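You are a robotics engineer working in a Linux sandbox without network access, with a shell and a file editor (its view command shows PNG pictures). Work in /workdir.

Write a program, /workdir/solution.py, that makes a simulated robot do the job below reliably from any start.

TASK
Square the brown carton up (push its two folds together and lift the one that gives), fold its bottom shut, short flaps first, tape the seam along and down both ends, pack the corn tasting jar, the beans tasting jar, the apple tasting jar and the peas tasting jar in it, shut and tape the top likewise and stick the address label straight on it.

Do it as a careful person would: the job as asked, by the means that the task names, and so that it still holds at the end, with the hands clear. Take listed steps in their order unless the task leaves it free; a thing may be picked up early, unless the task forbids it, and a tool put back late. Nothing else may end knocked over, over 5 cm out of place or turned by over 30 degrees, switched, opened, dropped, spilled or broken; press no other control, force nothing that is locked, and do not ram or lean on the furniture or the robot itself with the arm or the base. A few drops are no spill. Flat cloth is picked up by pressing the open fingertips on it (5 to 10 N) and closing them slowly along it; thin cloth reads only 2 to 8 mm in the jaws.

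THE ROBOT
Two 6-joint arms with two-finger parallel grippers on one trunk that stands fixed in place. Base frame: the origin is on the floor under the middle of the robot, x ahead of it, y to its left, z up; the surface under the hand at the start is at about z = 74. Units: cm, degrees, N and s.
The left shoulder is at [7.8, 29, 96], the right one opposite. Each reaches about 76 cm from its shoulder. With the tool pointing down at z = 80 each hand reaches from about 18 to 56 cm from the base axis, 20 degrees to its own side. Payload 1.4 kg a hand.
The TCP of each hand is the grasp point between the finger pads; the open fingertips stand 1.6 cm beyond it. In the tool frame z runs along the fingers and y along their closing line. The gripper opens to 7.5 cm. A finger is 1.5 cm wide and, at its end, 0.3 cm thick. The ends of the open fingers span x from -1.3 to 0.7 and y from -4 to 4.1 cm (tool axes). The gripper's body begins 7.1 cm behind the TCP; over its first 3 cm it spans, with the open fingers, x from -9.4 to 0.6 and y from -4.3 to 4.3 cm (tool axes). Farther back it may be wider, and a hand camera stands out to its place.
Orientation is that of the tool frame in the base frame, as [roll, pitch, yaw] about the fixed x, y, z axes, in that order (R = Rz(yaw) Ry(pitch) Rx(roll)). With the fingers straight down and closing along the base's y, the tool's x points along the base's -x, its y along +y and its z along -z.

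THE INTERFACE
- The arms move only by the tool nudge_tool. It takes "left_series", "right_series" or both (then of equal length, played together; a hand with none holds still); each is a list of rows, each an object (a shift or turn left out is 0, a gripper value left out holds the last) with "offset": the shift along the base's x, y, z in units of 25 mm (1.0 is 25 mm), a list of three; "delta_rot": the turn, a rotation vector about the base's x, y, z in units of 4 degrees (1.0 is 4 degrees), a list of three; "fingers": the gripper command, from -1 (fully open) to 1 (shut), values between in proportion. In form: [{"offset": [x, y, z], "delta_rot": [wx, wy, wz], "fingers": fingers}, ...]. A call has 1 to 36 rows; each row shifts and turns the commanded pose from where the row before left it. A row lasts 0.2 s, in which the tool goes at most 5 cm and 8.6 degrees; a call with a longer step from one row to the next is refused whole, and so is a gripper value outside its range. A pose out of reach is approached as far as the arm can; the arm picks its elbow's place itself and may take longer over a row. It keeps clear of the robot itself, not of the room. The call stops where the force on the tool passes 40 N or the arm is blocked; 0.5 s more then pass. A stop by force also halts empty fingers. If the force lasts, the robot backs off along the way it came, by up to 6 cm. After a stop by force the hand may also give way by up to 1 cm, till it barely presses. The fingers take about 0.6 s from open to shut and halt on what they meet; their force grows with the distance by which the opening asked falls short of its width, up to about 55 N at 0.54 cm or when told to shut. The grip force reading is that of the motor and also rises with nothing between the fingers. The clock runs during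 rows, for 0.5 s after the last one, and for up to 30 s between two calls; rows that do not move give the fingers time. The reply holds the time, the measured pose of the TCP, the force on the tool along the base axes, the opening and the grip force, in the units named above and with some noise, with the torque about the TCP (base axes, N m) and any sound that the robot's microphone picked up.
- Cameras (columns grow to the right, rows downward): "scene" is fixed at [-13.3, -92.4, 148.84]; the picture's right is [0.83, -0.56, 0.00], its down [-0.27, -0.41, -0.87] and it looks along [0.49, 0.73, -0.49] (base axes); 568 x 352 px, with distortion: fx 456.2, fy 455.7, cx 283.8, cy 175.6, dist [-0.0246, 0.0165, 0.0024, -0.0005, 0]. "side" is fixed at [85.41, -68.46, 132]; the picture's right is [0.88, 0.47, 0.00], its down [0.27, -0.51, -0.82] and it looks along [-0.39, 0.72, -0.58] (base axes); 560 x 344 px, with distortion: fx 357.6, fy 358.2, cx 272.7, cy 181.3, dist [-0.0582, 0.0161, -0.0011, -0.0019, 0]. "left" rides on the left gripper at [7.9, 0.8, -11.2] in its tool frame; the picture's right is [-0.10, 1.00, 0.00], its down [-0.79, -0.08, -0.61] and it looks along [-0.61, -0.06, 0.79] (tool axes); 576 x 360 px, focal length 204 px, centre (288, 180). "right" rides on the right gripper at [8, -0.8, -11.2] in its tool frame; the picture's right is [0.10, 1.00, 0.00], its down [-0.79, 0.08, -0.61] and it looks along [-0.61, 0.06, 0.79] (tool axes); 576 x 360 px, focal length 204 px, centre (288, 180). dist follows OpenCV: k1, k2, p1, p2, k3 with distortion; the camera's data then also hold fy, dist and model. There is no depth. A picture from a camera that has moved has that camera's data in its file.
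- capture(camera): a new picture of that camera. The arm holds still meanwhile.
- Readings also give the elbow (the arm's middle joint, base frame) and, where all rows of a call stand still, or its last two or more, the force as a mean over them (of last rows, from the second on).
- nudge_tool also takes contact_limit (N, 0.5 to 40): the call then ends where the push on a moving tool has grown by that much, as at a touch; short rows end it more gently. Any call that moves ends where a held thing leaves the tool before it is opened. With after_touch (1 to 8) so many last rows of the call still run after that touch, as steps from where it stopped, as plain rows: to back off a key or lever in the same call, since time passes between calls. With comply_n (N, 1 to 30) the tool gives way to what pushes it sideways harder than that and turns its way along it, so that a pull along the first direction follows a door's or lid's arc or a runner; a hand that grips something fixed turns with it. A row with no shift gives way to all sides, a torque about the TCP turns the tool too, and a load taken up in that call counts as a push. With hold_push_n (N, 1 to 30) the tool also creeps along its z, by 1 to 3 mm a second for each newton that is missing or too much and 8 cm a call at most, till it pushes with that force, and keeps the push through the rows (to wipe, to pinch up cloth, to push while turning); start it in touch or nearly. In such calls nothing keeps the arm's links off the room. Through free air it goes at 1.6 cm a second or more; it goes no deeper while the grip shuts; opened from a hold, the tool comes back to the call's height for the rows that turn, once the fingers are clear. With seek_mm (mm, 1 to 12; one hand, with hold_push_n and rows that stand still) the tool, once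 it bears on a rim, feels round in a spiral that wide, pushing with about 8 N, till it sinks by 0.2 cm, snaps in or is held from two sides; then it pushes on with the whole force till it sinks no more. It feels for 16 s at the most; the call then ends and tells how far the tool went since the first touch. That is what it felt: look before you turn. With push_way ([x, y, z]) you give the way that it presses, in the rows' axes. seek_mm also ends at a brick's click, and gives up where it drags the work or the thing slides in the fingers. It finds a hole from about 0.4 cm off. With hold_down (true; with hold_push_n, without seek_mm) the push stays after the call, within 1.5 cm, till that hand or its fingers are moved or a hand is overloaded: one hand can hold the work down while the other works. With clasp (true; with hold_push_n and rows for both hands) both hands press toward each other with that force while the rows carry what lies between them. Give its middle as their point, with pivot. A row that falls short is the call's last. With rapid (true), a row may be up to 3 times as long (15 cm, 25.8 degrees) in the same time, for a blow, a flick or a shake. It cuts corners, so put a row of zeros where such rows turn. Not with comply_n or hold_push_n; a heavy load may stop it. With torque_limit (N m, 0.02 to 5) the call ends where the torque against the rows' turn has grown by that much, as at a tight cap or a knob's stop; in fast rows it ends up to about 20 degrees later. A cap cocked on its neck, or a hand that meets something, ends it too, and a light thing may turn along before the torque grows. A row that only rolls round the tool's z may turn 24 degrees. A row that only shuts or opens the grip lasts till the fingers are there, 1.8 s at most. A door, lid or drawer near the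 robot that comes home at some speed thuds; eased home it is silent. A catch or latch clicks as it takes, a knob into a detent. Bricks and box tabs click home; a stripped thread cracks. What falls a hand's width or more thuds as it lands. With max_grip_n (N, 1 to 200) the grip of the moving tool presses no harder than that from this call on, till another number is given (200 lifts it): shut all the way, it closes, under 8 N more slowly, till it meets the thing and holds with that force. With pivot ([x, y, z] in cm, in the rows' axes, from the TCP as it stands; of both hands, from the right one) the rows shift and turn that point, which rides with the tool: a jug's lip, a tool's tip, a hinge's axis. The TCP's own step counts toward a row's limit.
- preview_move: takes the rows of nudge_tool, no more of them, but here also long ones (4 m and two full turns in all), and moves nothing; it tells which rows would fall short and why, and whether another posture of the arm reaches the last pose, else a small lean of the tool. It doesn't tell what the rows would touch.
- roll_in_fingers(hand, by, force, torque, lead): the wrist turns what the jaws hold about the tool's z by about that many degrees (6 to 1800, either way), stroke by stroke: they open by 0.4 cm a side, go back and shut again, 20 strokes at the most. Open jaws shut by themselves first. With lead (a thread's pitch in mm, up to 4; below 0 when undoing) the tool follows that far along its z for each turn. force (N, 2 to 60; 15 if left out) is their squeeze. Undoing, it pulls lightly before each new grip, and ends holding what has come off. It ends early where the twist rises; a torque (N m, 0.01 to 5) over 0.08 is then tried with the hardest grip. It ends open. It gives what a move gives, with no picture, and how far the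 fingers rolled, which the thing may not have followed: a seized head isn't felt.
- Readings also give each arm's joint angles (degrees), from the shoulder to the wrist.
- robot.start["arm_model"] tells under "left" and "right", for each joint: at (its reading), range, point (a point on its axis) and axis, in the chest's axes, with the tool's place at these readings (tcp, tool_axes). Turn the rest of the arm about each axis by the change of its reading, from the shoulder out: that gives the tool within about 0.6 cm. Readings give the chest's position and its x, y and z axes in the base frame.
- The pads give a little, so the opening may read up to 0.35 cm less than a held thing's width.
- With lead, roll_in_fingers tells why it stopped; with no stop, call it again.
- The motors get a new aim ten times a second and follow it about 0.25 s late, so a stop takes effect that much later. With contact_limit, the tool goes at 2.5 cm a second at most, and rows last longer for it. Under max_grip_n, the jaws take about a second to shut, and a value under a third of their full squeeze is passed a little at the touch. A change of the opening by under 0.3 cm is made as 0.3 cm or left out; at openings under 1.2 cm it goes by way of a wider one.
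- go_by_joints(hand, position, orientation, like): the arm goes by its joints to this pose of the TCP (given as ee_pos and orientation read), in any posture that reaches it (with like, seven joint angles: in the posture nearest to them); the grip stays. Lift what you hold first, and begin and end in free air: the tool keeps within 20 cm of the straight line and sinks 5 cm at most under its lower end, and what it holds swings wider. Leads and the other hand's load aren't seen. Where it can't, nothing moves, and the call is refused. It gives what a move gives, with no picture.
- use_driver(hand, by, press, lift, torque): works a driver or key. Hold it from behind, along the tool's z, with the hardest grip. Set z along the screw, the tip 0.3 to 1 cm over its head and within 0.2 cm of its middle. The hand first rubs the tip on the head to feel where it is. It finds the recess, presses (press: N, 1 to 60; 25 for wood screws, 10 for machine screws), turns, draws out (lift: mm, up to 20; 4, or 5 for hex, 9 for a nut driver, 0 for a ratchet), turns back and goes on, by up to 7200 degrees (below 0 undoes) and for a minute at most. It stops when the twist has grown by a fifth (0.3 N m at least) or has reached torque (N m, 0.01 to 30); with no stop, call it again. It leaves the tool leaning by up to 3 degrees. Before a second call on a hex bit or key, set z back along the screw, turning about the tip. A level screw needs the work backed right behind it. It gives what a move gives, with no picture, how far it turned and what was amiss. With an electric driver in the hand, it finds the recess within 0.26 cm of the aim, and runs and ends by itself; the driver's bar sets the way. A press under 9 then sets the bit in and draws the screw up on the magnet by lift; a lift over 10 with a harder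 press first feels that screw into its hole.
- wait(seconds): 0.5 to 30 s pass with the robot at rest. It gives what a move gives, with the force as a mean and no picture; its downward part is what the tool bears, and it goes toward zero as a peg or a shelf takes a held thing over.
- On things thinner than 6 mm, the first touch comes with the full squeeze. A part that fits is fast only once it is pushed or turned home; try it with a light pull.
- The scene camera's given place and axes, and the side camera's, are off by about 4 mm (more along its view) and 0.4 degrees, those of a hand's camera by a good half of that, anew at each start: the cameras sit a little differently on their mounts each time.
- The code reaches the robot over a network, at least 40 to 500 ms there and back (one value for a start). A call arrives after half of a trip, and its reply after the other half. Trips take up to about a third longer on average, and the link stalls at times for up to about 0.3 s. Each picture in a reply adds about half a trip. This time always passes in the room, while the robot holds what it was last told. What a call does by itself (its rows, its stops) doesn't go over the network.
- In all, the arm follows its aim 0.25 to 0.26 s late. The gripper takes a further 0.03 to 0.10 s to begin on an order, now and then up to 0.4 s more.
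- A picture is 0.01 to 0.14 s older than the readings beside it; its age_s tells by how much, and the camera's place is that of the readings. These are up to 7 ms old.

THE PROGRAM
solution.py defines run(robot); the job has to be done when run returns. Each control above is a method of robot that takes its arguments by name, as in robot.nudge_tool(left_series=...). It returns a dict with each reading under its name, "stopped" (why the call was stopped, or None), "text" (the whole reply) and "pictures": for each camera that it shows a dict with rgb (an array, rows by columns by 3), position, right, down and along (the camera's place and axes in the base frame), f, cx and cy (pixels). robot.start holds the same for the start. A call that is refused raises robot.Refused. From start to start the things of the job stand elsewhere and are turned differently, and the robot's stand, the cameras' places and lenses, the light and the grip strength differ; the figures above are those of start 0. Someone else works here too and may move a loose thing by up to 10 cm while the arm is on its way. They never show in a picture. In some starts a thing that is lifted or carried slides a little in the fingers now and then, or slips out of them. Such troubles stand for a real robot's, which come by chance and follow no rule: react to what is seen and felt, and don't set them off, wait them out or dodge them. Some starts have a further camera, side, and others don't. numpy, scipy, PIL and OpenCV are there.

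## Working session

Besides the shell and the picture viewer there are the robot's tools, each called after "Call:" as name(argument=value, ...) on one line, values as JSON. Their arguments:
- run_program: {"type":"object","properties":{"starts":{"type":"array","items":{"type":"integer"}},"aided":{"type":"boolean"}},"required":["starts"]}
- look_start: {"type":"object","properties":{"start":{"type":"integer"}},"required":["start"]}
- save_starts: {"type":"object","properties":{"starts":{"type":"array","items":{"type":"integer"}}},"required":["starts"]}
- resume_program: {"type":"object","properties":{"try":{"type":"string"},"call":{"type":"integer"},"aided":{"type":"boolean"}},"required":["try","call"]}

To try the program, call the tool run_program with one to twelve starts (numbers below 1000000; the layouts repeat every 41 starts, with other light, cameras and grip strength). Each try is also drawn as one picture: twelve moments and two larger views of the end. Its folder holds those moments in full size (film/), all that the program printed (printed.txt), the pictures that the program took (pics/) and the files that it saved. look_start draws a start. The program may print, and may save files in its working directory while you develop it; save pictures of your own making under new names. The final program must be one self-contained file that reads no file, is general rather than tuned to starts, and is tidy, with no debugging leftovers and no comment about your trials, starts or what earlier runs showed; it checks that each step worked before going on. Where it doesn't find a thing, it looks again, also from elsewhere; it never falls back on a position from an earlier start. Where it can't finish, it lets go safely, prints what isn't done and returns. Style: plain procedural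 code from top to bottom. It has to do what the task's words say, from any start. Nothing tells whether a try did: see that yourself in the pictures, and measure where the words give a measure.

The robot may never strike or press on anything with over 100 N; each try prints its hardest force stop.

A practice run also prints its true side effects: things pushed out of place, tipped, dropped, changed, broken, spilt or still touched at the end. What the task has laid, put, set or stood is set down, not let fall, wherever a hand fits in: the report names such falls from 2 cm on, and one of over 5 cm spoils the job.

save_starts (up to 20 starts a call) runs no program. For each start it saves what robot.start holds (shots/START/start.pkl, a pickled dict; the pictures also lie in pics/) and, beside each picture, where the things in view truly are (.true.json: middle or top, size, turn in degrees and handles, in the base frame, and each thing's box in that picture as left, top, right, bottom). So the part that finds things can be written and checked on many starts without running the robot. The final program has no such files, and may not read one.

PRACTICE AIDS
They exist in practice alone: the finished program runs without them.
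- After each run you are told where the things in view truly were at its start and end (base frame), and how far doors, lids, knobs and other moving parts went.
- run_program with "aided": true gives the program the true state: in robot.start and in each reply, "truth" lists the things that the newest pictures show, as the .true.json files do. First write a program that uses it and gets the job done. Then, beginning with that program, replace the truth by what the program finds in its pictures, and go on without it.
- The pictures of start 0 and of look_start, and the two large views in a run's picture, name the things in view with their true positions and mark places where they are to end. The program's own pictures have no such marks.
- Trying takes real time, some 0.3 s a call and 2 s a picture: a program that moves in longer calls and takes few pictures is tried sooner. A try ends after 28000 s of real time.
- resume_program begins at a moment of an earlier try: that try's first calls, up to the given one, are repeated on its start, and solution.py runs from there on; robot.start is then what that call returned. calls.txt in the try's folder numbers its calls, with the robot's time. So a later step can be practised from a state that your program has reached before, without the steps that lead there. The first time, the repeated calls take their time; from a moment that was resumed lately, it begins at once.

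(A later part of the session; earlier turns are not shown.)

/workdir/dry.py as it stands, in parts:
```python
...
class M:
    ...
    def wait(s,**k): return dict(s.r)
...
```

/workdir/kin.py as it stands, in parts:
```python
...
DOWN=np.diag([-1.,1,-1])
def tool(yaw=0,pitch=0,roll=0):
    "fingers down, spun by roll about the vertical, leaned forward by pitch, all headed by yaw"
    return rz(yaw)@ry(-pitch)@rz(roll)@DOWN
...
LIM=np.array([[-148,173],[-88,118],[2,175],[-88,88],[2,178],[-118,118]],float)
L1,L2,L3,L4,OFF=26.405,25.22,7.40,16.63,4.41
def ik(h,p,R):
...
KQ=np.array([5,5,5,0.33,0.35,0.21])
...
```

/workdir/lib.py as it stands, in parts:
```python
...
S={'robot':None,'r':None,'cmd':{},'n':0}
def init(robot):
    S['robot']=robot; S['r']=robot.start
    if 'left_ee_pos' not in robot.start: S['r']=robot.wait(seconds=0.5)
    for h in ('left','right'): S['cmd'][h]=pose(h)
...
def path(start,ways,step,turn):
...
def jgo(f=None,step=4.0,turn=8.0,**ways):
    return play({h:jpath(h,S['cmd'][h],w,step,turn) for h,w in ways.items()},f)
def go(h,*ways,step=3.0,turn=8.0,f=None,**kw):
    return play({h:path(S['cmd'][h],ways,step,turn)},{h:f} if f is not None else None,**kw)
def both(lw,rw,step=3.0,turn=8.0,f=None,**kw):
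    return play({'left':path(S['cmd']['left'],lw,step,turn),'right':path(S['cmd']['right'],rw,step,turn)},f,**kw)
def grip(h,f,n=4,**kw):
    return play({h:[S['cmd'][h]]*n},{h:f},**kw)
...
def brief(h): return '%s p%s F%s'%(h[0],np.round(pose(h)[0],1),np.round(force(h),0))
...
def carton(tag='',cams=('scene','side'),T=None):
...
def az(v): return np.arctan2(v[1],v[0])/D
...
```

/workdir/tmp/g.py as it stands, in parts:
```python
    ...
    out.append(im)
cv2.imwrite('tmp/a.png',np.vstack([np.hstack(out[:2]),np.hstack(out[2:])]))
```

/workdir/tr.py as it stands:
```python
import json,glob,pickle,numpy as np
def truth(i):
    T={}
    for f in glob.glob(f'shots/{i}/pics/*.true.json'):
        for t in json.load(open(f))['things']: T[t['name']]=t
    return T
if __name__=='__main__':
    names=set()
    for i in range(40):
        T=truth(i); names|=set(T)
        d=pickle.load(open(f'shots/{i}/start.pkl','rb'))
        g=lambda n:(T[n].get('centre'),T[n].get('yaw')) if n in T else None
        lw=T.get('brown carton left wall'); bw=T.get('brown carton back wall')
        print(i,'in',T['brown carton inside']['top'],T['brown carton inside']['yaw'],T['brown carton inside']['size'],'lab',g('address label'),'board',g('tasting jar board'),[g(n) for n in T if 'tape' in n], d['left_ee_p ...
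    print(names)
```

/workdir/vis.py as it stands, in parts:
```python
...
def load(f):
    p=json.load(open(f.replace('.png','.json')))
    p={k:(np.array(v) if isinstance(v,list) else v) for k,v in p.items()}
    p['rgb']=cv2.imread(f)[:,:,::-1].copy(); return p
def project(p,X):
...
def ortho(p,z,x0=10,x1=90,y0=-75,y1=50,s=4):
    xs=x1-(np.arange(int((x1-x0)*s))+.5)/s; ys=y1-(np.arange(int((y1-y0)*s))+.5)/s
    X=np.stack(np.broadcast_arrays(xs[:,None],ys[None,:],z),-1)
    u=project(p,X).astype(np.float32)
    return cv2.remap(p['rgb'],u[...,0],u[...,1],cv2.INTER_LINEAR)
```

Call:
resume_program(try="025_start13", call=49, aided=true)

```text
start 13: the program crashed; ended at 87 s after 19 calls; force stops 0; side effects: gift back bottom is still touched; gift right bottom is still touched; picture: runs/026_start13/film.png
truly, at the start (base frame, cm): brown carton middle [32.4, 1.0, 74.2], turned -92.0 degrees; corn tasting jar middle [22.3, 36.4, 77.9], turned -96.0 degrees; brown carton inside top [28.4, 1.1, 81.1], turned -92.0 degrees; beans tasting jar middle [21.3, 27.4, 77.9], turned -96.0 degrees; apple tasting jar middle [30.9, 35.4, 77.9], turned -96.0 degrees; peas tasting jar middle [29.9, 26.5, 77.9], turned -96.0 degrees; address label middle [45.7, 21.6, 81.5], turned -101.0 degrees; brown carton left bottom flap middle [24.9, 4.0, 74.8], turned to 0.0 degrees (shut 90.0, open 0.0); brown carton left wall middle [32.5, 3.7, 74.8], turned to 2.0 degrees (shut 90.0, open 0.0); brown carton front bottom flap middle [24.4, 1.3, 74.2], turned to 0.0 degrees (shut 90.0, open 0.0); brown carton left top flap middle [40.1, 3.4, 74.8], turned to 0.0 degrees (shut 90.0, open 0.0); brown carton back bottom flap middle [23.9, -12.2, 75.0],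 turned to 0.0 degrees (shut 90.0, open 0.0); brown carton back wall middle [31.9, -12.5, 75.0], turned to 178.0 degrees (shut 90.0, open 0.0); brown carton front top flap middle [40.4, 0.7, 74.2], turned to 0.0 degrees (shut 90.0, open 0.0); tasting jar board middle [26.1, 31.4, 74.4], turned -96.0 degrees; brown carton back top flap middle [39.9, -12.8, 75.0], turned to 0.0 degrees (shut 90.0, open 0.0)
truly, at the end (base frame, cm): brown carton middle [48.7, -3.5, 89.4], turned -173.0 degrees; corn tasting jar middle [22.3, 36.4, 77.9], turned -96.0 degrees; beans tasting jar middle [21.3, 27.4, 77.9], turned -96.0 degrees; apple tasting jar middle [30.9, 35.4, 77.9], turned -96.0 degrees; peas tasting jar middle [29.9, 26.5, 77.9], turned -96.0 degrees; address label middle [45.7, 21.6, 81.5], turned -101.0 degrees; brown carton back bottom flap middle [40.6, -17.6, 93.0], turned to -24.0 degrees (shut 90.0, open 0.0); brown carton right bottom flap middle [35.2, -12.2, 94.7], turned to 4.1 degrees (shut 90.0, open 0.0); brown carton back wall middle [40.3, -13.9, 86.1], turned to 135.7 degrees (shut 90.0, open 0.0); brown carton right wall middle [34.9, -9.7, 87.5], turned to 44.3 degrees (shut 90.0, open 0.0); brown carton front bottom flap middle [48.7, -5.9, 97.1], turned to 0.0 degrees (shut 90.0, open 0.0); brown carton right top flap middle [34.9, -7.4, 80.3], turned to -0.0 degrees (shut 90.0, open 0.0); brown carton back top flap middle [40.3, -11.5, 78.5], turned to -0.5 degrees (shut 90.0, open 0.0); brown carton left bottom flap middle [54.1, -10.0, 95.3], turned to 0.0 degrees (shut 90.0, open 0.0); brown carton left wall middle [54.1, -7.6, 88.0], turned to 44.3 degrees (shut 90.0, open 0.0); brown carton front top flap middle [48.6, -1.0, 81.8],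 turned to 0.8 degrees (shut 90.0, open 0.0)
truly, parts that move: brown carton left bottom flap turns from 90 (shut) to 0 (open) degrees: 0 at the start, 0 to 0 on the way, 0 at the end; brown carton left wall turns from 90 (shut) to 0 (open) degrees: 2 at the start, 2 to 80.1 on the way, 44.3 at the end; brown carton front bottom flap turns from 90 (shut) to 0 (open) degrees: 0 at the start, 0 to 0 on the way, 0 at the end; brown carton left top flap turns from 90 (shut) to 0 (open) degrees: 0 at the start, 0 to 1.3 on the way, 1.3 at the end; brown carton back bottom flap turns from 90 (shut) to 0 (open) degrees: 0 at the start, -37.2 to 0 on the way, -24 at the end; brown carton back wall turns from 90 (shut) to 0 (open) degrees: 178 at the start, 99.9 to 178 on the way, 135.7 at the end; brown carton front top flap turns from 90 (shut) to 0 (open) degrees: 0 at the start, 0 to 0.8 on the way, 0.8 at the end; brown carton back top flap turns from 90 (shut) to 0 (open) degrees: 0 at the start, -0.5 to 0 on the way, -0.5 at the end
lean O [40.5 -8.6 87.9] a [-0.99 -0.14 -0.02] c [ 0.03 -0.08 -1.  ] sh 80 B: l0 r0 f0 b-17 T: r0 b0
down O [40.3 -8.5 85.7] a [-0.99 -0.14 -0.01] c [ 0.01 -0.03 -1.  ] sh 78 B: l0 r0 f0 b-15 T: r0 b0
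out O [40.6 -7.1 89.2] a [-0.99 -0.13 -0.03] c [-0.03  0.41 -0.91] sh 78 B: l0 r0 f0 b-19 T: r0 b0
r p[ 39.7 -17.6  93. ] F[ 0. -0. -0.]
l p[33.  -8.4 99.7] F[-3.  4. -2.] t30 O [42.1 -7.4 88.7] a [-0.99 -0.12 -0.02] c [-0.02  0.36 -0.93] sh 66 B: l0 r1 f0 b-21 T: r0 b0
l p[35.  -8.2 98.1] F[-2.  1. -1.] t60 O [43.5 -8.  88.1] a [-0.99 -0.12 -0.03] c [-0.01  0.31 -0.95] sh 54 B: l0 r3 f0 b-24 T: r0 b0
l p[35.8 -8.  95.5] F[ 1. -2.  2.] t90 O [44.5 -8.7 87.8] a [-0.99 -0.12 -0.03] c [-0.01  0.31 -0.95] sh 44 B: l0 r4 f0 b-24 T: r0 b0
Traceback (most recent call last):
  File "solution.py", line 16, in run
    go('left',(P(90)[0]+5*Z-2*a,R)); carton('rel90')
    ~~^^^^^^^^^^^^^^^^^^^^^^^^^^^^^
  File "/workdir/lib.py", line 65, in go
    return play({h:path(S['cmd'][h],ways,step,turn)},{h:f} if f is not None else None,**kw)
  File "/workdir/lib.py", line 30, in play
    k=int(np.argmin(m)); raise RuntimeError('reach %s row %d/%d %s q %s'%(h,k,len(v),v[k][0],ik(h,*v[k])[0]))
                         ^^^^^^^^^^^^^^^^^^^^^^^^^^^^^^^^^^^^^^^^^^^^^^^^^^^^^^^^^^^^^^^^^^^^^^^^^^^^^^^^^^^^
RuntimeError: reach left row 1/2 [ 38.02  -7.86 100.33] q None
```

```bash
cd /workdir; grep -n nudge runs/025*/calls.txt | tail -5; cat > solution.py <<'E'
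import sys; sys.path.insert(0,'/workdir')
from lib import *
def run(robot):
    init(robot)
    R=tool(0,0,90)
    go('right',([42,-6,97],R),step=1.5); O,a,b,c=carton('moved')
    go('right',([42,-6,93.9],R),step=0.6); O,a,b,c=carton('down')
    grip('right',0,4); carton('open'); go('right',([42,-6,100],tool(0,15,90))); O,a,b,c=carton('free')
    sg={'left':-1,'right':1}
    R={h:tool(az(-sg[h]*a),20,90*sg[h]*-1) for h in sg}
    def P(h,t,r=5.0):
        o=a*sg[h]; H=O+9.7*o-4.2*c
        return (H+r*(np.cos(t*D)*Z-np.sin(t*D)*o)+0.45*(np.cos(t*D)*o+np.sin(t*D)*Z)-1.3*R[h][:,2],R[h])
    jgo(**{h:[(P(h,-25)[0]+5*Z,R[h]),P(h,-25)] for h in sg},f={'left':1,'right':1})
    def arc(t0,t1,r=5.0): both(*[[P(h,t,r) for t in np.arange(t0+5,t1+1,5.)] for h in sg],step=1); print(brief('left'),brief('right'),end=' '); carton('t%d'%t1)
    for t0,t1 in ((-25,20),(20,55),(55,90)): arc(t0,t1)
    both(*[[P(h,t) for t in np.arange(85,19,-5.)] for h in sg],step=1); carton('rel90')
    for t0,t1 in ((20,110),(110,135),(135,150)): arc(t0,t1,4.5)
    both(*[[P(h,t,4.5) for t in np.arange(145,39,-5.)] for h in sg],step=1); carton('rel')
    S['r']=robot.wait(seconds=20); carton('later')
E
cp runs/026*/truth.pkl tmp/t26.pkl; python3 dry.py 025 44
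```

```text
38:38 62.0 s nudge_tool
41:41 64.0 s nudge_tool
44:44 65.9 s nudge_tool
47:47 69.3 s nudge_tool
50:50 70.6 s nudge_tool
dry: (6, "RuntimeError('reach right row 4/5 [42. -6. 97.] q [ 38.28  48.58  37.73  93.69  90.   -51.72]')")
```

```bash
cd /workdir; cat > tmp/lay.py <<'E'
import sys; sys.path.insert(0,'/workdir')
from tr import *; from vis import *; from kin import *
ims=[]
rows=[]
for i in range(40):
    T=truth(i); b=T.get('tasting jar board'); l=T.get('address label'); ins=T['brown carton inside']
    a=ins['yaw']*D; ex=np.array([np.cos(a),np.sin(a)]); ey=np.array([-ex[1],ex[0]]); M=np.array(ins['top'][:2])+4*ey+6.75*ex
    rows.append((b['centre'][1] if b else 99,i,'%2d board %s %4d lab %s %4d flat %s %4d'%(i,np.round(b['centre'][:2]).astype(int) if b else '-',b['yaw'] if b else 0,np.round(l['centre'][:2]).astype(int) if l else '-',l['yaw'] if l else 0,M.round().astype(int),ins['yaw'])))
rows.sort()
for k in range(20): print('%-62s| %s'%(rows[k][2],rows[k+20][2]))
for _,i,_ in rows[:10]+rows[-2:]:
    p=load(glob.glob(f'shots/{i}/pics/*side.png')[0]); im=ortho(p,74,10,90,-70,40,4)[:,:,::-1].copy()
    for x in range(10,91,10):
        for y in range(-70,41,10): cv2.circle(im,(int((40-y)*4),int((90-x)*4)),3 if y==0 or x==40 else 1,(0,255,0),-1)
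    cv2.putText(im,str(i),(5,20),0,0.7,(0,255,255),2); ims.append(im)
cv2.imwrite('tmp/a.png',np.vstack([np.hstack(ims[k:k+4]) for k in (0,4,8)]))
E
python3 tmp/lay.py
```

```text
21 board [39  1]  -99 lab [55  2]  -86 flat [ 44 -31] -123    | 30 board [27 19]  -82 lab [43 17]  -99 flat [ 39 -15]  -40
37 board [46  3]   85 lab [63  5]  -99 flat [ 49 -27] -106    | 28 board [37 19]  168 lab [53  6] -121 flat [ 41 -22] -103
34 board [42  4] -101 lab [59  6] -110 flat [ 49 -30]  -17    |  6 board [31 19]   11 lab [46 16]  -91 flat [32 -9] -128
20 board [50  8]  -99 lab [65  5]  -81 flat [ 52 -25]  -60    | 15 board [32 19]   82 lab [47 18]  -91 flat [ 43 -19]  -58
38 board [36  8]  108 lab [54 14]  -83 flat [ 47 -20]  -81    | 16 board [37 20]   63 lab [55  9]  -78 flat [ 36 -17] -132
 5 board [47 10] -102 lab [64  8]  -93 flat [ 52 -24] -101    | 10 board [43 21]  179 lab [56 12]  -97 flat [ 44 -18] -142
 3 board [34 11]   91 lab [49 12] -108 flat [ 37 -23]  -67    | 11 board [32 21]  -95 lab [51  8] -113 flat [ 38 -18]  -53
18 board [38 13] -180 lab [53  8] -100 flat [ 36 -24] -101    | 14 board [34 21]  -88 lab [49 14] -113 flat [ 42 -22]  -87
19 board [31 13]    7 lab [47 -1]  -83 flat [ 37 -31]  -99    | 31 board [44 21]   25 lab [61 13]  -90 flat [ 49 -12] -115
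24 board [41 13] -175 lab [57 15]  -74 flat [ 49 -17]  -49    | 27 board [36 21] -180 lab [52 12] -105 flat [ 42 -19] -109
 0 board [45 13]   75 lab [61 16]  -85 flat [ 54 -19]  -87    | 35 board [42 22]   84 lab [58 10]  -97 flat [ 52 -22]  -70
22 board [34 15]  -94 lab [48 14]  -87 flat [ 46 -14]  -80    | 33 board [36 22]  -76 lab [54 23]  -69 flat [45 -6] -119
25 board [39 15] -169 lab [58 15]  -68 flat [ 51 -17]  -67    |  8 board [37 23]  125 lab [53 15]  -88 flat [ 50 -18]  -66
29 board [36 15]  106 lab [52 11]  -97 flat [ 37 -16]  -95    |  2 board [42 24] -170 lab [58 15]  -86 flat [ 46 -12]  -93
 1 board [36 16] -171 lab [52  4]  -99 flat [ 39 -34]  -58    | 26 board [40 25] -171 lab [57 23] -101 flat [ 46 -14] -117
23 board [40 17]  -83 lab [56 12] -114 flat [ 47 -23]  -77    |  9 board [37 25] -100 lab [51 15]  -93 flat [ 36 -15] -117
 7 board [40 18]  -91 lab [56 13]  -79 flat [ 42 -15]  -77    | 39 board [26 26]   16 lab [47 19]  -60 flat [ 43 -13]  -41
32 board [42 18]   -1 lab [59 13]  -95 flat [ 40 -14]  -97    | 36 board [41 30]    8 lab [59 23]  -69 flat [53 -7]   15
17 board [34 18]   86 lab [52  8]  -75 flat [ 41 -30]  -74    | 13 board [26 31]  -96 lab [46 22] -101 flat [32 -6]  -92
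12 board [36 18]   90 lab [50 17]  -91 flat [ 46 -20] -100    |  4 board [39 32]   13 lab [56 16]  -82 flat [ 50 -15]  -89
```

View /workdir/tmp/a.png

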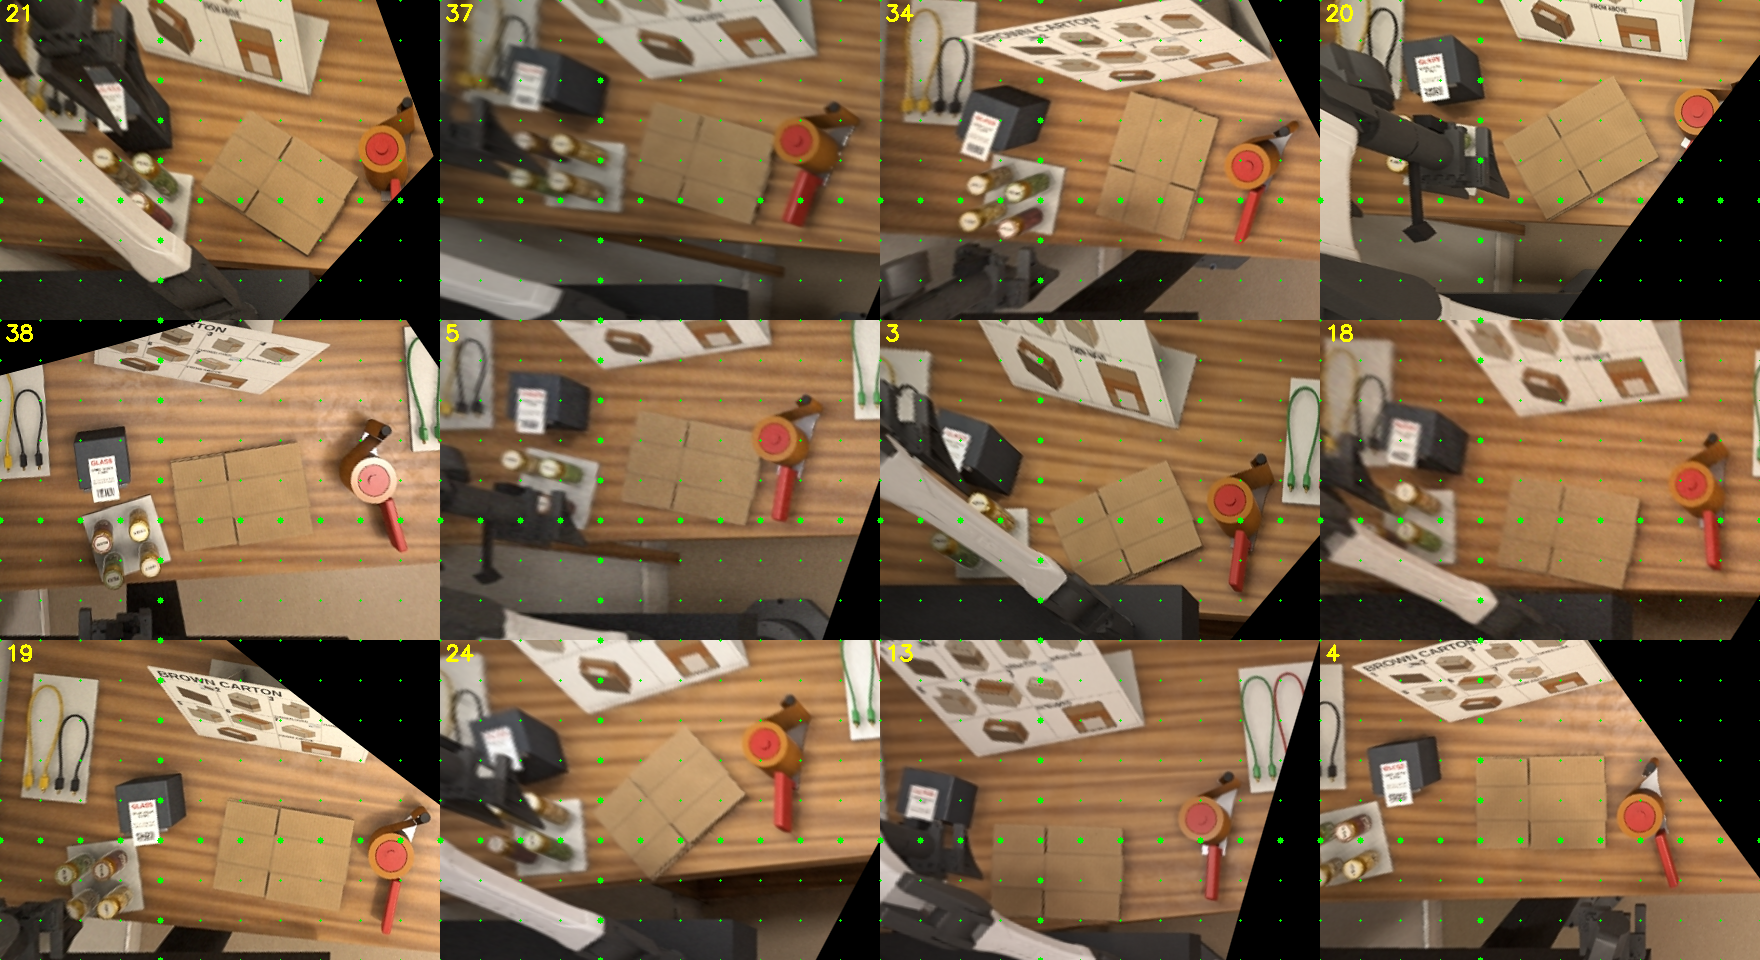

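```bash
cd /workdir; cat > geo.py <<'E'
import numpy as np
from scipy.spatial.transform import Rotation as Rot
from kin import D,rx,ry,rz,DOWN,tool,LIM,L1,L2,L3,L4,OFF,KQ
Z=np.array([0,0,1.])
SIDE={'left':-1,'right':1}
def dot(a,b): return (a*b).sum(-1)
def posture(h,p,R):
    "joint angles, margin to the limits, and shoulder, elbow, forearm end and wrist; works on stacks of poses"
    s=SIDE[h]; p=np.asarray(p,float)
    x,z=R[...,0],R[...,2]
    W=p-L4*z-OFF*x
    base=np.array([6,-30*s,96.]); d=W-base
    az=np.arctan2(d[...,1],d[...,0])
    u=np.stack([np.cos(az),np.sin(az),0*az],-1); n=np.cross(Z,u)
    zn=dot(z,n); zp=z-n*zn[...,None]; zp/=np.linalg.norm(zp,axis=-1,keepdims=True)+1e-9
    P5=W-L3*zp
    r=dot(P5-base,u)-2; hh=P5[...,2]-96; dist=np.hypot(r,hh)
    bend=np.arccos(np.clip((dist**2-L1**2-L2**2)/(2*L1*L2),-1,1))
    a1=np.arctan2(r,hh)-np.arctan2(L2*np.sin(bend),L1+L2*np.cos(bend))
    q2=a1/D; q4=bend/D+13.75
    pit=np.arctan2(dot(zp,u),zp[...,2])/D%360
    x0=np.cross(n,zp); y0=np.cross(z,x0)
    q=np.stack([s*az/D,q2,q4,pit-q2-q4,90-s*np.arcsin(np.clip(zn,-1,1))/D,s*np.arctan2(dot(x,y0),dot(x,x0))/D],-1)
    m=np.minimum(np.minimum(q-LIM[:,0],LIM[:,1]-q).min(-1),(L1+L2-0.25-dist)*8)
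    sh=base+2*u; el=sh+L1*(np.sin(a1)[...,None]*u+np.cos(a1)[...,None]*Z)
    return q,m,(sh,el,P5,W)
def hand_balls(h,w):
    "centres in the tool frame and radii of balls that fill the hand; the first four are the fingertips"
    B=[]
    for x,y,z,r in [(-0.3,0.2,0.9,0.7),(-0.6,0.3,-0.5,1.0),(-0.2,0.6,-2.2,0.8),(-3.4,0.6,-2.2,1.1),(-0.3,1.0,-4.2,1.1),(-2.8,1.0,-4.2,1.2),(-5.4,1.0,-4.2,1.2),(-0.6,1.3,-6.2,1.3),(-4.4,1.3,-6.2,1.3),(-7.6,1.3,-6.2,1.3)]:
        B+=[(x,s*(w/2+y),z,r) for s in (1,-1)]
    B+=[(x,y,-8.6,1.6) for x in (-0.9,-4.4,-7.9) for y in (-3,0,3)]
    B+=[(-4.4,0,-12.5,3.3),(-4.4,0,-16.6,3.8),(2,0,-11.2,0.9),(5,0,-11.2,0.9),(7.9,-0.8*SIDE[h],-11.2,1.7)]
    B=np.array(B); return B[:,:3],B[:,3]
def balls(h,p,R,w=0):
    q,m,(sh,el,P5,W)=posture(h,p,R)
    c,r=hand_balls(h,w)
    C=np.asarray(p)[...,None,:]+np.einsum('...ij,nj->...ni',R,c)
    arm=np.stack([P5+(el-P5)*t for t in (0,0.25,0.5,0.75,1)],-2)
    upper=np.stack([sh+(el-sh)*t for t in (-0.2,0,0.2,0.4,0.6)],-2)
    own=(np.linalg.norm(C[...,:,None,:]-upper[...,None,:,:],axis=-1)-r[:,None]-4.0).min((-1,-2))
    return np.concatenate([C,arm],-2),np.r_[r,[3.8]*5],m,own
def box(c,half,A=np.eye(3)): return np.asarray(c,float),np.asarray(half,float),A
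def gap(C,r,boxes):
    g=np.full(C.shape[:-1],99.)
    for c,half,A in boxes:
        e=np.abs((C-c)@A)-half
        g=np.minimum(g,np.linalg.norm(np.maximum(e,0),axis=-1)+np.minimum(e.max(-1),0)-r)
    return g
E
cat > tmp/b.py <<'E'
import sys; sys.path.insert(0,'/workdir')
from vis import *; from geo import *
import kin
d=pickle.load(open('shots/13/start.pkl','rb')); out=[]
for cam in ('scene','side'):
    p=d['pictures'][cam]; p={k:np.array(v) if isinstance(v,list) else v for k,v in p.items()}
    im=cv2.resize(p['rgb'][:,:,::-1],None,fx=2.5,fy=2.5,interpolation=cv2.INTER_CUBIC)
    for h in SIDE:
        P=np.array(d[h+'_ee_pos']); R=Rot.from_euler('xyz',d[h+'_orientation'],degrees=True).as_matrix()
        C,r,m,own=balls(h,P,R,7.5); print(posture(h,P,R)[0],kin.ik(h,P,R)[0],own)
        for c,rr in zip(C,r):
            u=project(p,c[None])[0]; cv2.circle(im,tuple(((u+.5)*2.5).astype(int)),int(2.5*rr*p['f']/((c-p['position'])@p['along'])),(0,255,0),1)
    for z in (84,89):
        pts=np.array([[-6,-42,z],[14,-42,z],[14,42,z],[-6,42,z]])
        cv2.polylines(im,[((project(p,pts)+.5)*2.5).astype(np.int32)],True,(0,255,255) if z==84 else (255,0,255),1)
    cv2.polylines(im,[((project(p,np.array([[0,0,89],[0,0,140.]]))+.5)*2.5).astype(np.int32)],True,(0,0,255),1)
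    out.append(im[:800,100:1050])
cv2.imwrite('tmp/a.png',np.hstack(out))
E
python3 tmp/b.py
```

```text
[-14.8654078    0.41139186  99.82510589  79.81481231  89.8066938
 -14.86549435] [-14.8654078    0.41139186  99.82510587  79.81481233  89.8066938
 -14.86549435] 8.416759440939705
[50.41472351 29.7164959  71.42144278 78.61866942 89.66719242 50.21577946] [50.41472351 29.7164959  71.42144277 78.61866943 89.66719242 50.21577946] 18.18469041089012
[-14.8654078    0.41139186  99.82510589  79.81481231  89.8066938
 -14.86549435] [-14.8654078    0.41139186  99.82510587  79.81481233  89.8066938
 -14.86549435] 8.416759440939705
[50.41472351 29.7164959  71.42144278 78.61866942 89.66719242 50.21577946] [50.41472351 29.7164959  71.42144277 78.61866943 89.66719242 50.21577946] 18.18469041089012
```

View /workdir/tmp/a.png

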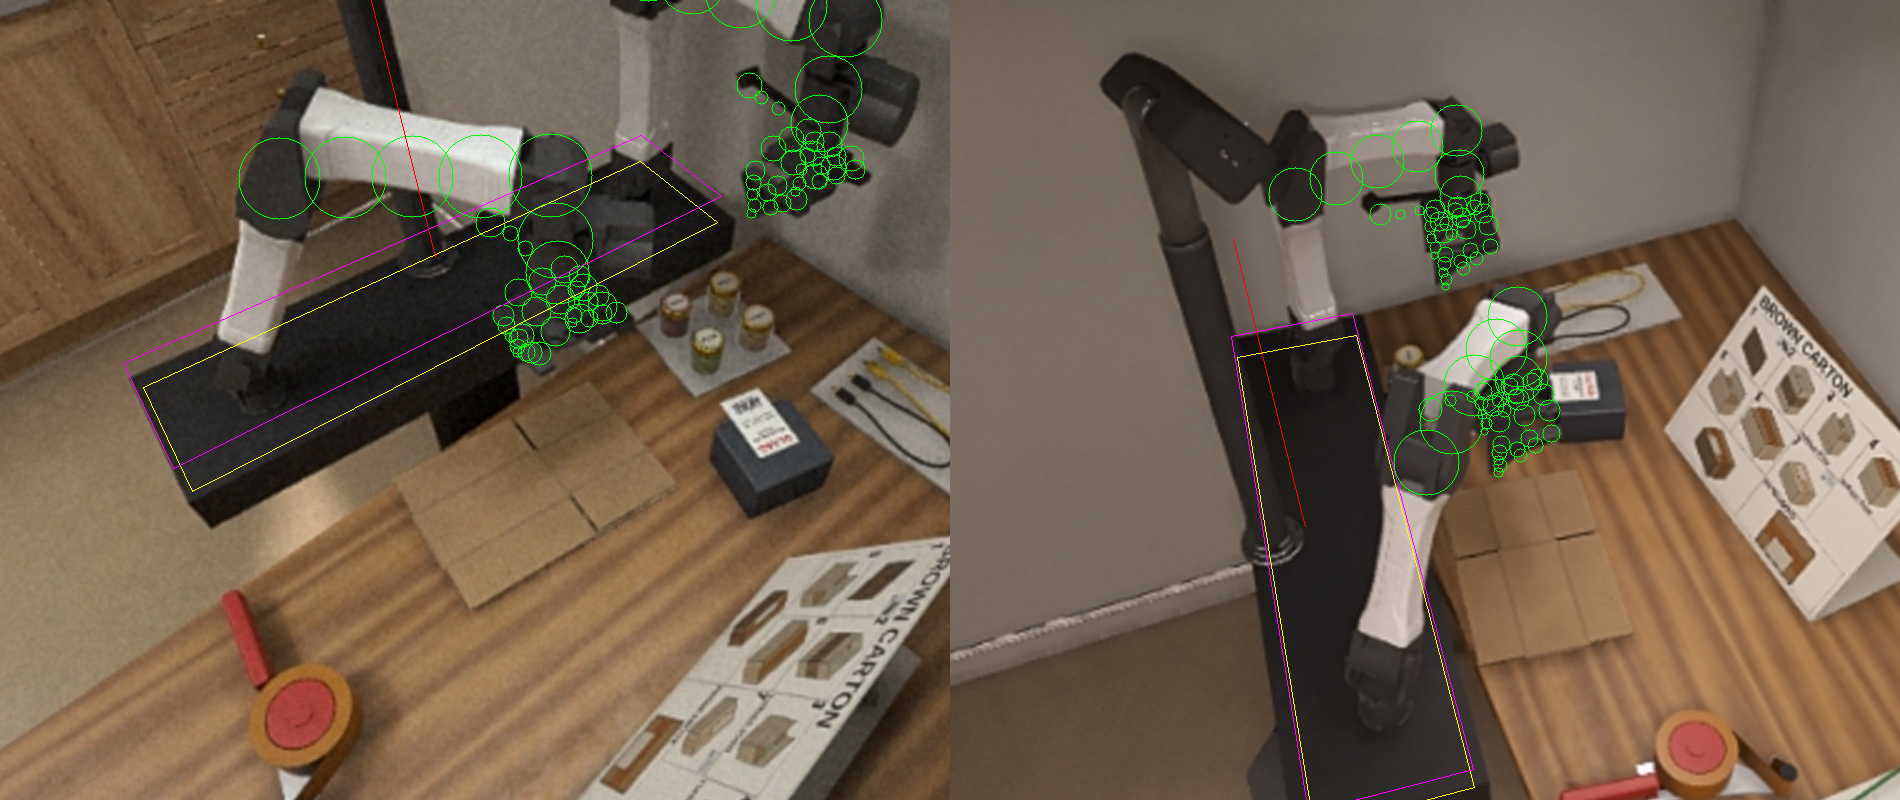

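```bash
cd /workdir; python3 - <<'E'
s=open('geo.py').read()
s=s.replace("return q,m,(sh,el,P5,W)","return q,m,(sh,el,P5,W-6*x0)")
s=s.replace("arm=np.stack([P5+(el-P5)*t for t in (0,0.25,0.5,0.75,1)],-2)","arm=np.stack([W]+[P5+(el-P5)*t for t in (0,0.25,0.5,0.75,1)],-2)")
s=s.replace("np.r_[r,[3.8]*5]","np.r_[r,[3.8]*6]")
s+='''
BODY=[box([4,0,82],[11,43,5]),box([-4,0,115],[3.5,3.5,30])]
TABLE=[box([60,0,64],[60,120,10])]
def dirn(a): return np.array([np.cos(a*D),np.sin(a*D),0])
def flap_frame(O,yaw,k):
    "hinge middle and outward direction of upper flap k (0 far, 1 left, 2 near, 3 right)"
    o=dirn(yaw+90*k)
    return O+o*(6.9 if k%2 else 9.7)+Z*(4.55 if k%2 else 4.2),o
def carton_boxes(O,yaw,angles):
    B=[]
    for k in range(4):
        H,o=flap_frame(O,yaw,k); e=np.cross(Z,o); half=9.7 if k%2 else 6.9
        B.append(box([*H[:2],(H[2]+74)/2],[0.2,half,(H[2]-74)/2],np.c_[o,e,Z]))
        if angles[k] is not None:
            f=np.cos(angles[k]*D)*Z-np.sin(angles[k]*D)*o
            B.append(box(H+3.4*f,[0.2,half-0.2,3.4],np.c_[np.cross(e,f),e,f]))
    return B
def attitudes(azs,leans,rolls):
    K=[(a,l,r) for l in leans for a in (azs if l else azs[:1]) for r in rolls]
    return np.array([tool(*k) for k in K]),K
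def rate(h,tips,scenes,Rs,w=0,skip=4,reach=1.3):
    "for each attitude: its worst clearance in cm (joint margins count 5 degrees a cm), and its balls"
    R=np.broadcast_to(Rs[:,None],(len(Rs),len(tips),3,3)) if Rs.ndim==3 else Rs
    C,r,m,own=balls(h,np.asarray(tips)-reach*R[...,2],R,w)
    g=np.stack([gap(C[:,k,skip:],r[skip:],s+BODY).min(-1) for k,s in enumerate(scenes)],1)
    return np.minimum(np.minimum(g,own),m/5).min(1),C,r
def pair(L,Rr,n=40):
    (sl,Cl,rl),(sr,Cr,rr)=L,Rr
    best=(-99,0,0)
    for i in np.argsort(-sl)[:n]:
        for j in np.argsort(-sr)[:n]:
            s=min(sl[i],sr[j])
            if s+0.1*(sl[i]+sr[j])<=best[0]: break
            d=(np.linalg.norm(Cl[i][:,:,None]-Cr[j][:,None],axis=-1)-rl[:,None]-rr).min()
            best=max(best,(min(s,d/1.5)+0.1*(sl[i]+sr[j]),i,j))
    return best
def on_flap(O,yaw,k,t,r=5.0,e=0):
    H,o=flap_frame(O,yaw,k)
    return H+e*np.cross(Z,o)+r*(np.cos(t*D)*Z-np.sin(t*D)*o)+0.6*(np.cos(t*D)*o+np.sin(t*D)*Z)
'''
open('geo.py','w').write(s)
E
cat > tmp/p.py <<'E'
import sys,time; sys.path.insert(0,'/workdir')
from geo import *
Rs,K=attitudes(range(-150,151,15),range(0,61,10),range(-180,180,30))
for c in [(46,-10),(48,-20)]:
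  for zc in (85.35,78.9):
    O=np.array([*c,zc]); yaw=5
    for tmax in (90,135):
        ts=[-20,0,30,60,90]+([110,135] if tmax>90 else [])
        sc=[carton_boxes(O,yaw,[max(t,0),0,max(t,0),0]) for t in ts]
        t0=time.time()
        L=rate('left',[on_flap(O,yaw,2,t) for t in ts],sc,Rs); R=rate('right',[on_flap(O,yaw,0,t) for t in ts],sc,Rs)
        s,i,j=pair(L,R); print(c,zc,'short',tmax,round(s,2),K[i],L[0][i].round(1),K[j],R[0][j].round(1),round(time.time()-t0,1))
    ts=[-20,0,30,60,90]
    sc=[carton_boxes(O,yaw,[90,max(t,0),90,max(t,0)]) for t in ts]
    L=rate('left',[on_flap(O,yaw,1,t,4) for t in ts],sc,Rs); R=rate('right',[on_flap(O,yaw,3,t,4) for t in ts],sc,Rs)
    s,i,j=pair(L,R); print(c,zc,'long',round(s,2),K[i],L[0][i].round(1),K[j],R[0][j].round(1))
E
python3 tmp/p.py
```

```text
(46, -10) 85.35 short 90 0.32 (-30, 40, -90) 1.6 (45, 30, 0) 0.2 0.6
(46, -10) 85.35 short 135 -0.1 (-60, 40, -30) 0.0 (45, 30, 30) -0.1 0.9
(46, -10) 85.35 long 1.83 (-60, 50, 60) 1.5 (75, 50, -60) 1.5
(46, -10) 78.9 short 90 0.61 (-30, 40, -90) 1.6 (75, 20, 60) 0.4 0.6
(46, -10) 78.9 short 135 -0.1 (-60, 40, -30) 0.0 (45, 30, 30) -0.1 0.9
(46, -10) 78.9 long 1.83 (-60, 50, 60) 1.5 (75, 50, -60) 1.5
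(48, -20) 85.35 short 90 0.39 (-30, 60, -90) 0.5 (60, 20, 60) 0.3 0.6
(48, -20) 85.35 short 135 -0.39 (-60, 40, -30) 0.0 (75, 40, 30) -0.4 0.7
(48, -20) 85.35 long 1.83 (-60, 50, 60) 1.5 (75, 50, -60) 1.5
(48, -20) 78.9 short 90 0.64 (-15, 60, -60) 1.0 (15, 20, -30) 0.5 0.5
(48, -20) 78.9 short 135 -0.1 (-60, 40, -30) 0.0 (45, 30, 30) -0.1 0.7
(48, -20) 78.9 long 1.83 (-60, 50, 60) 1.5 (75, 50, -60) 1.5
```

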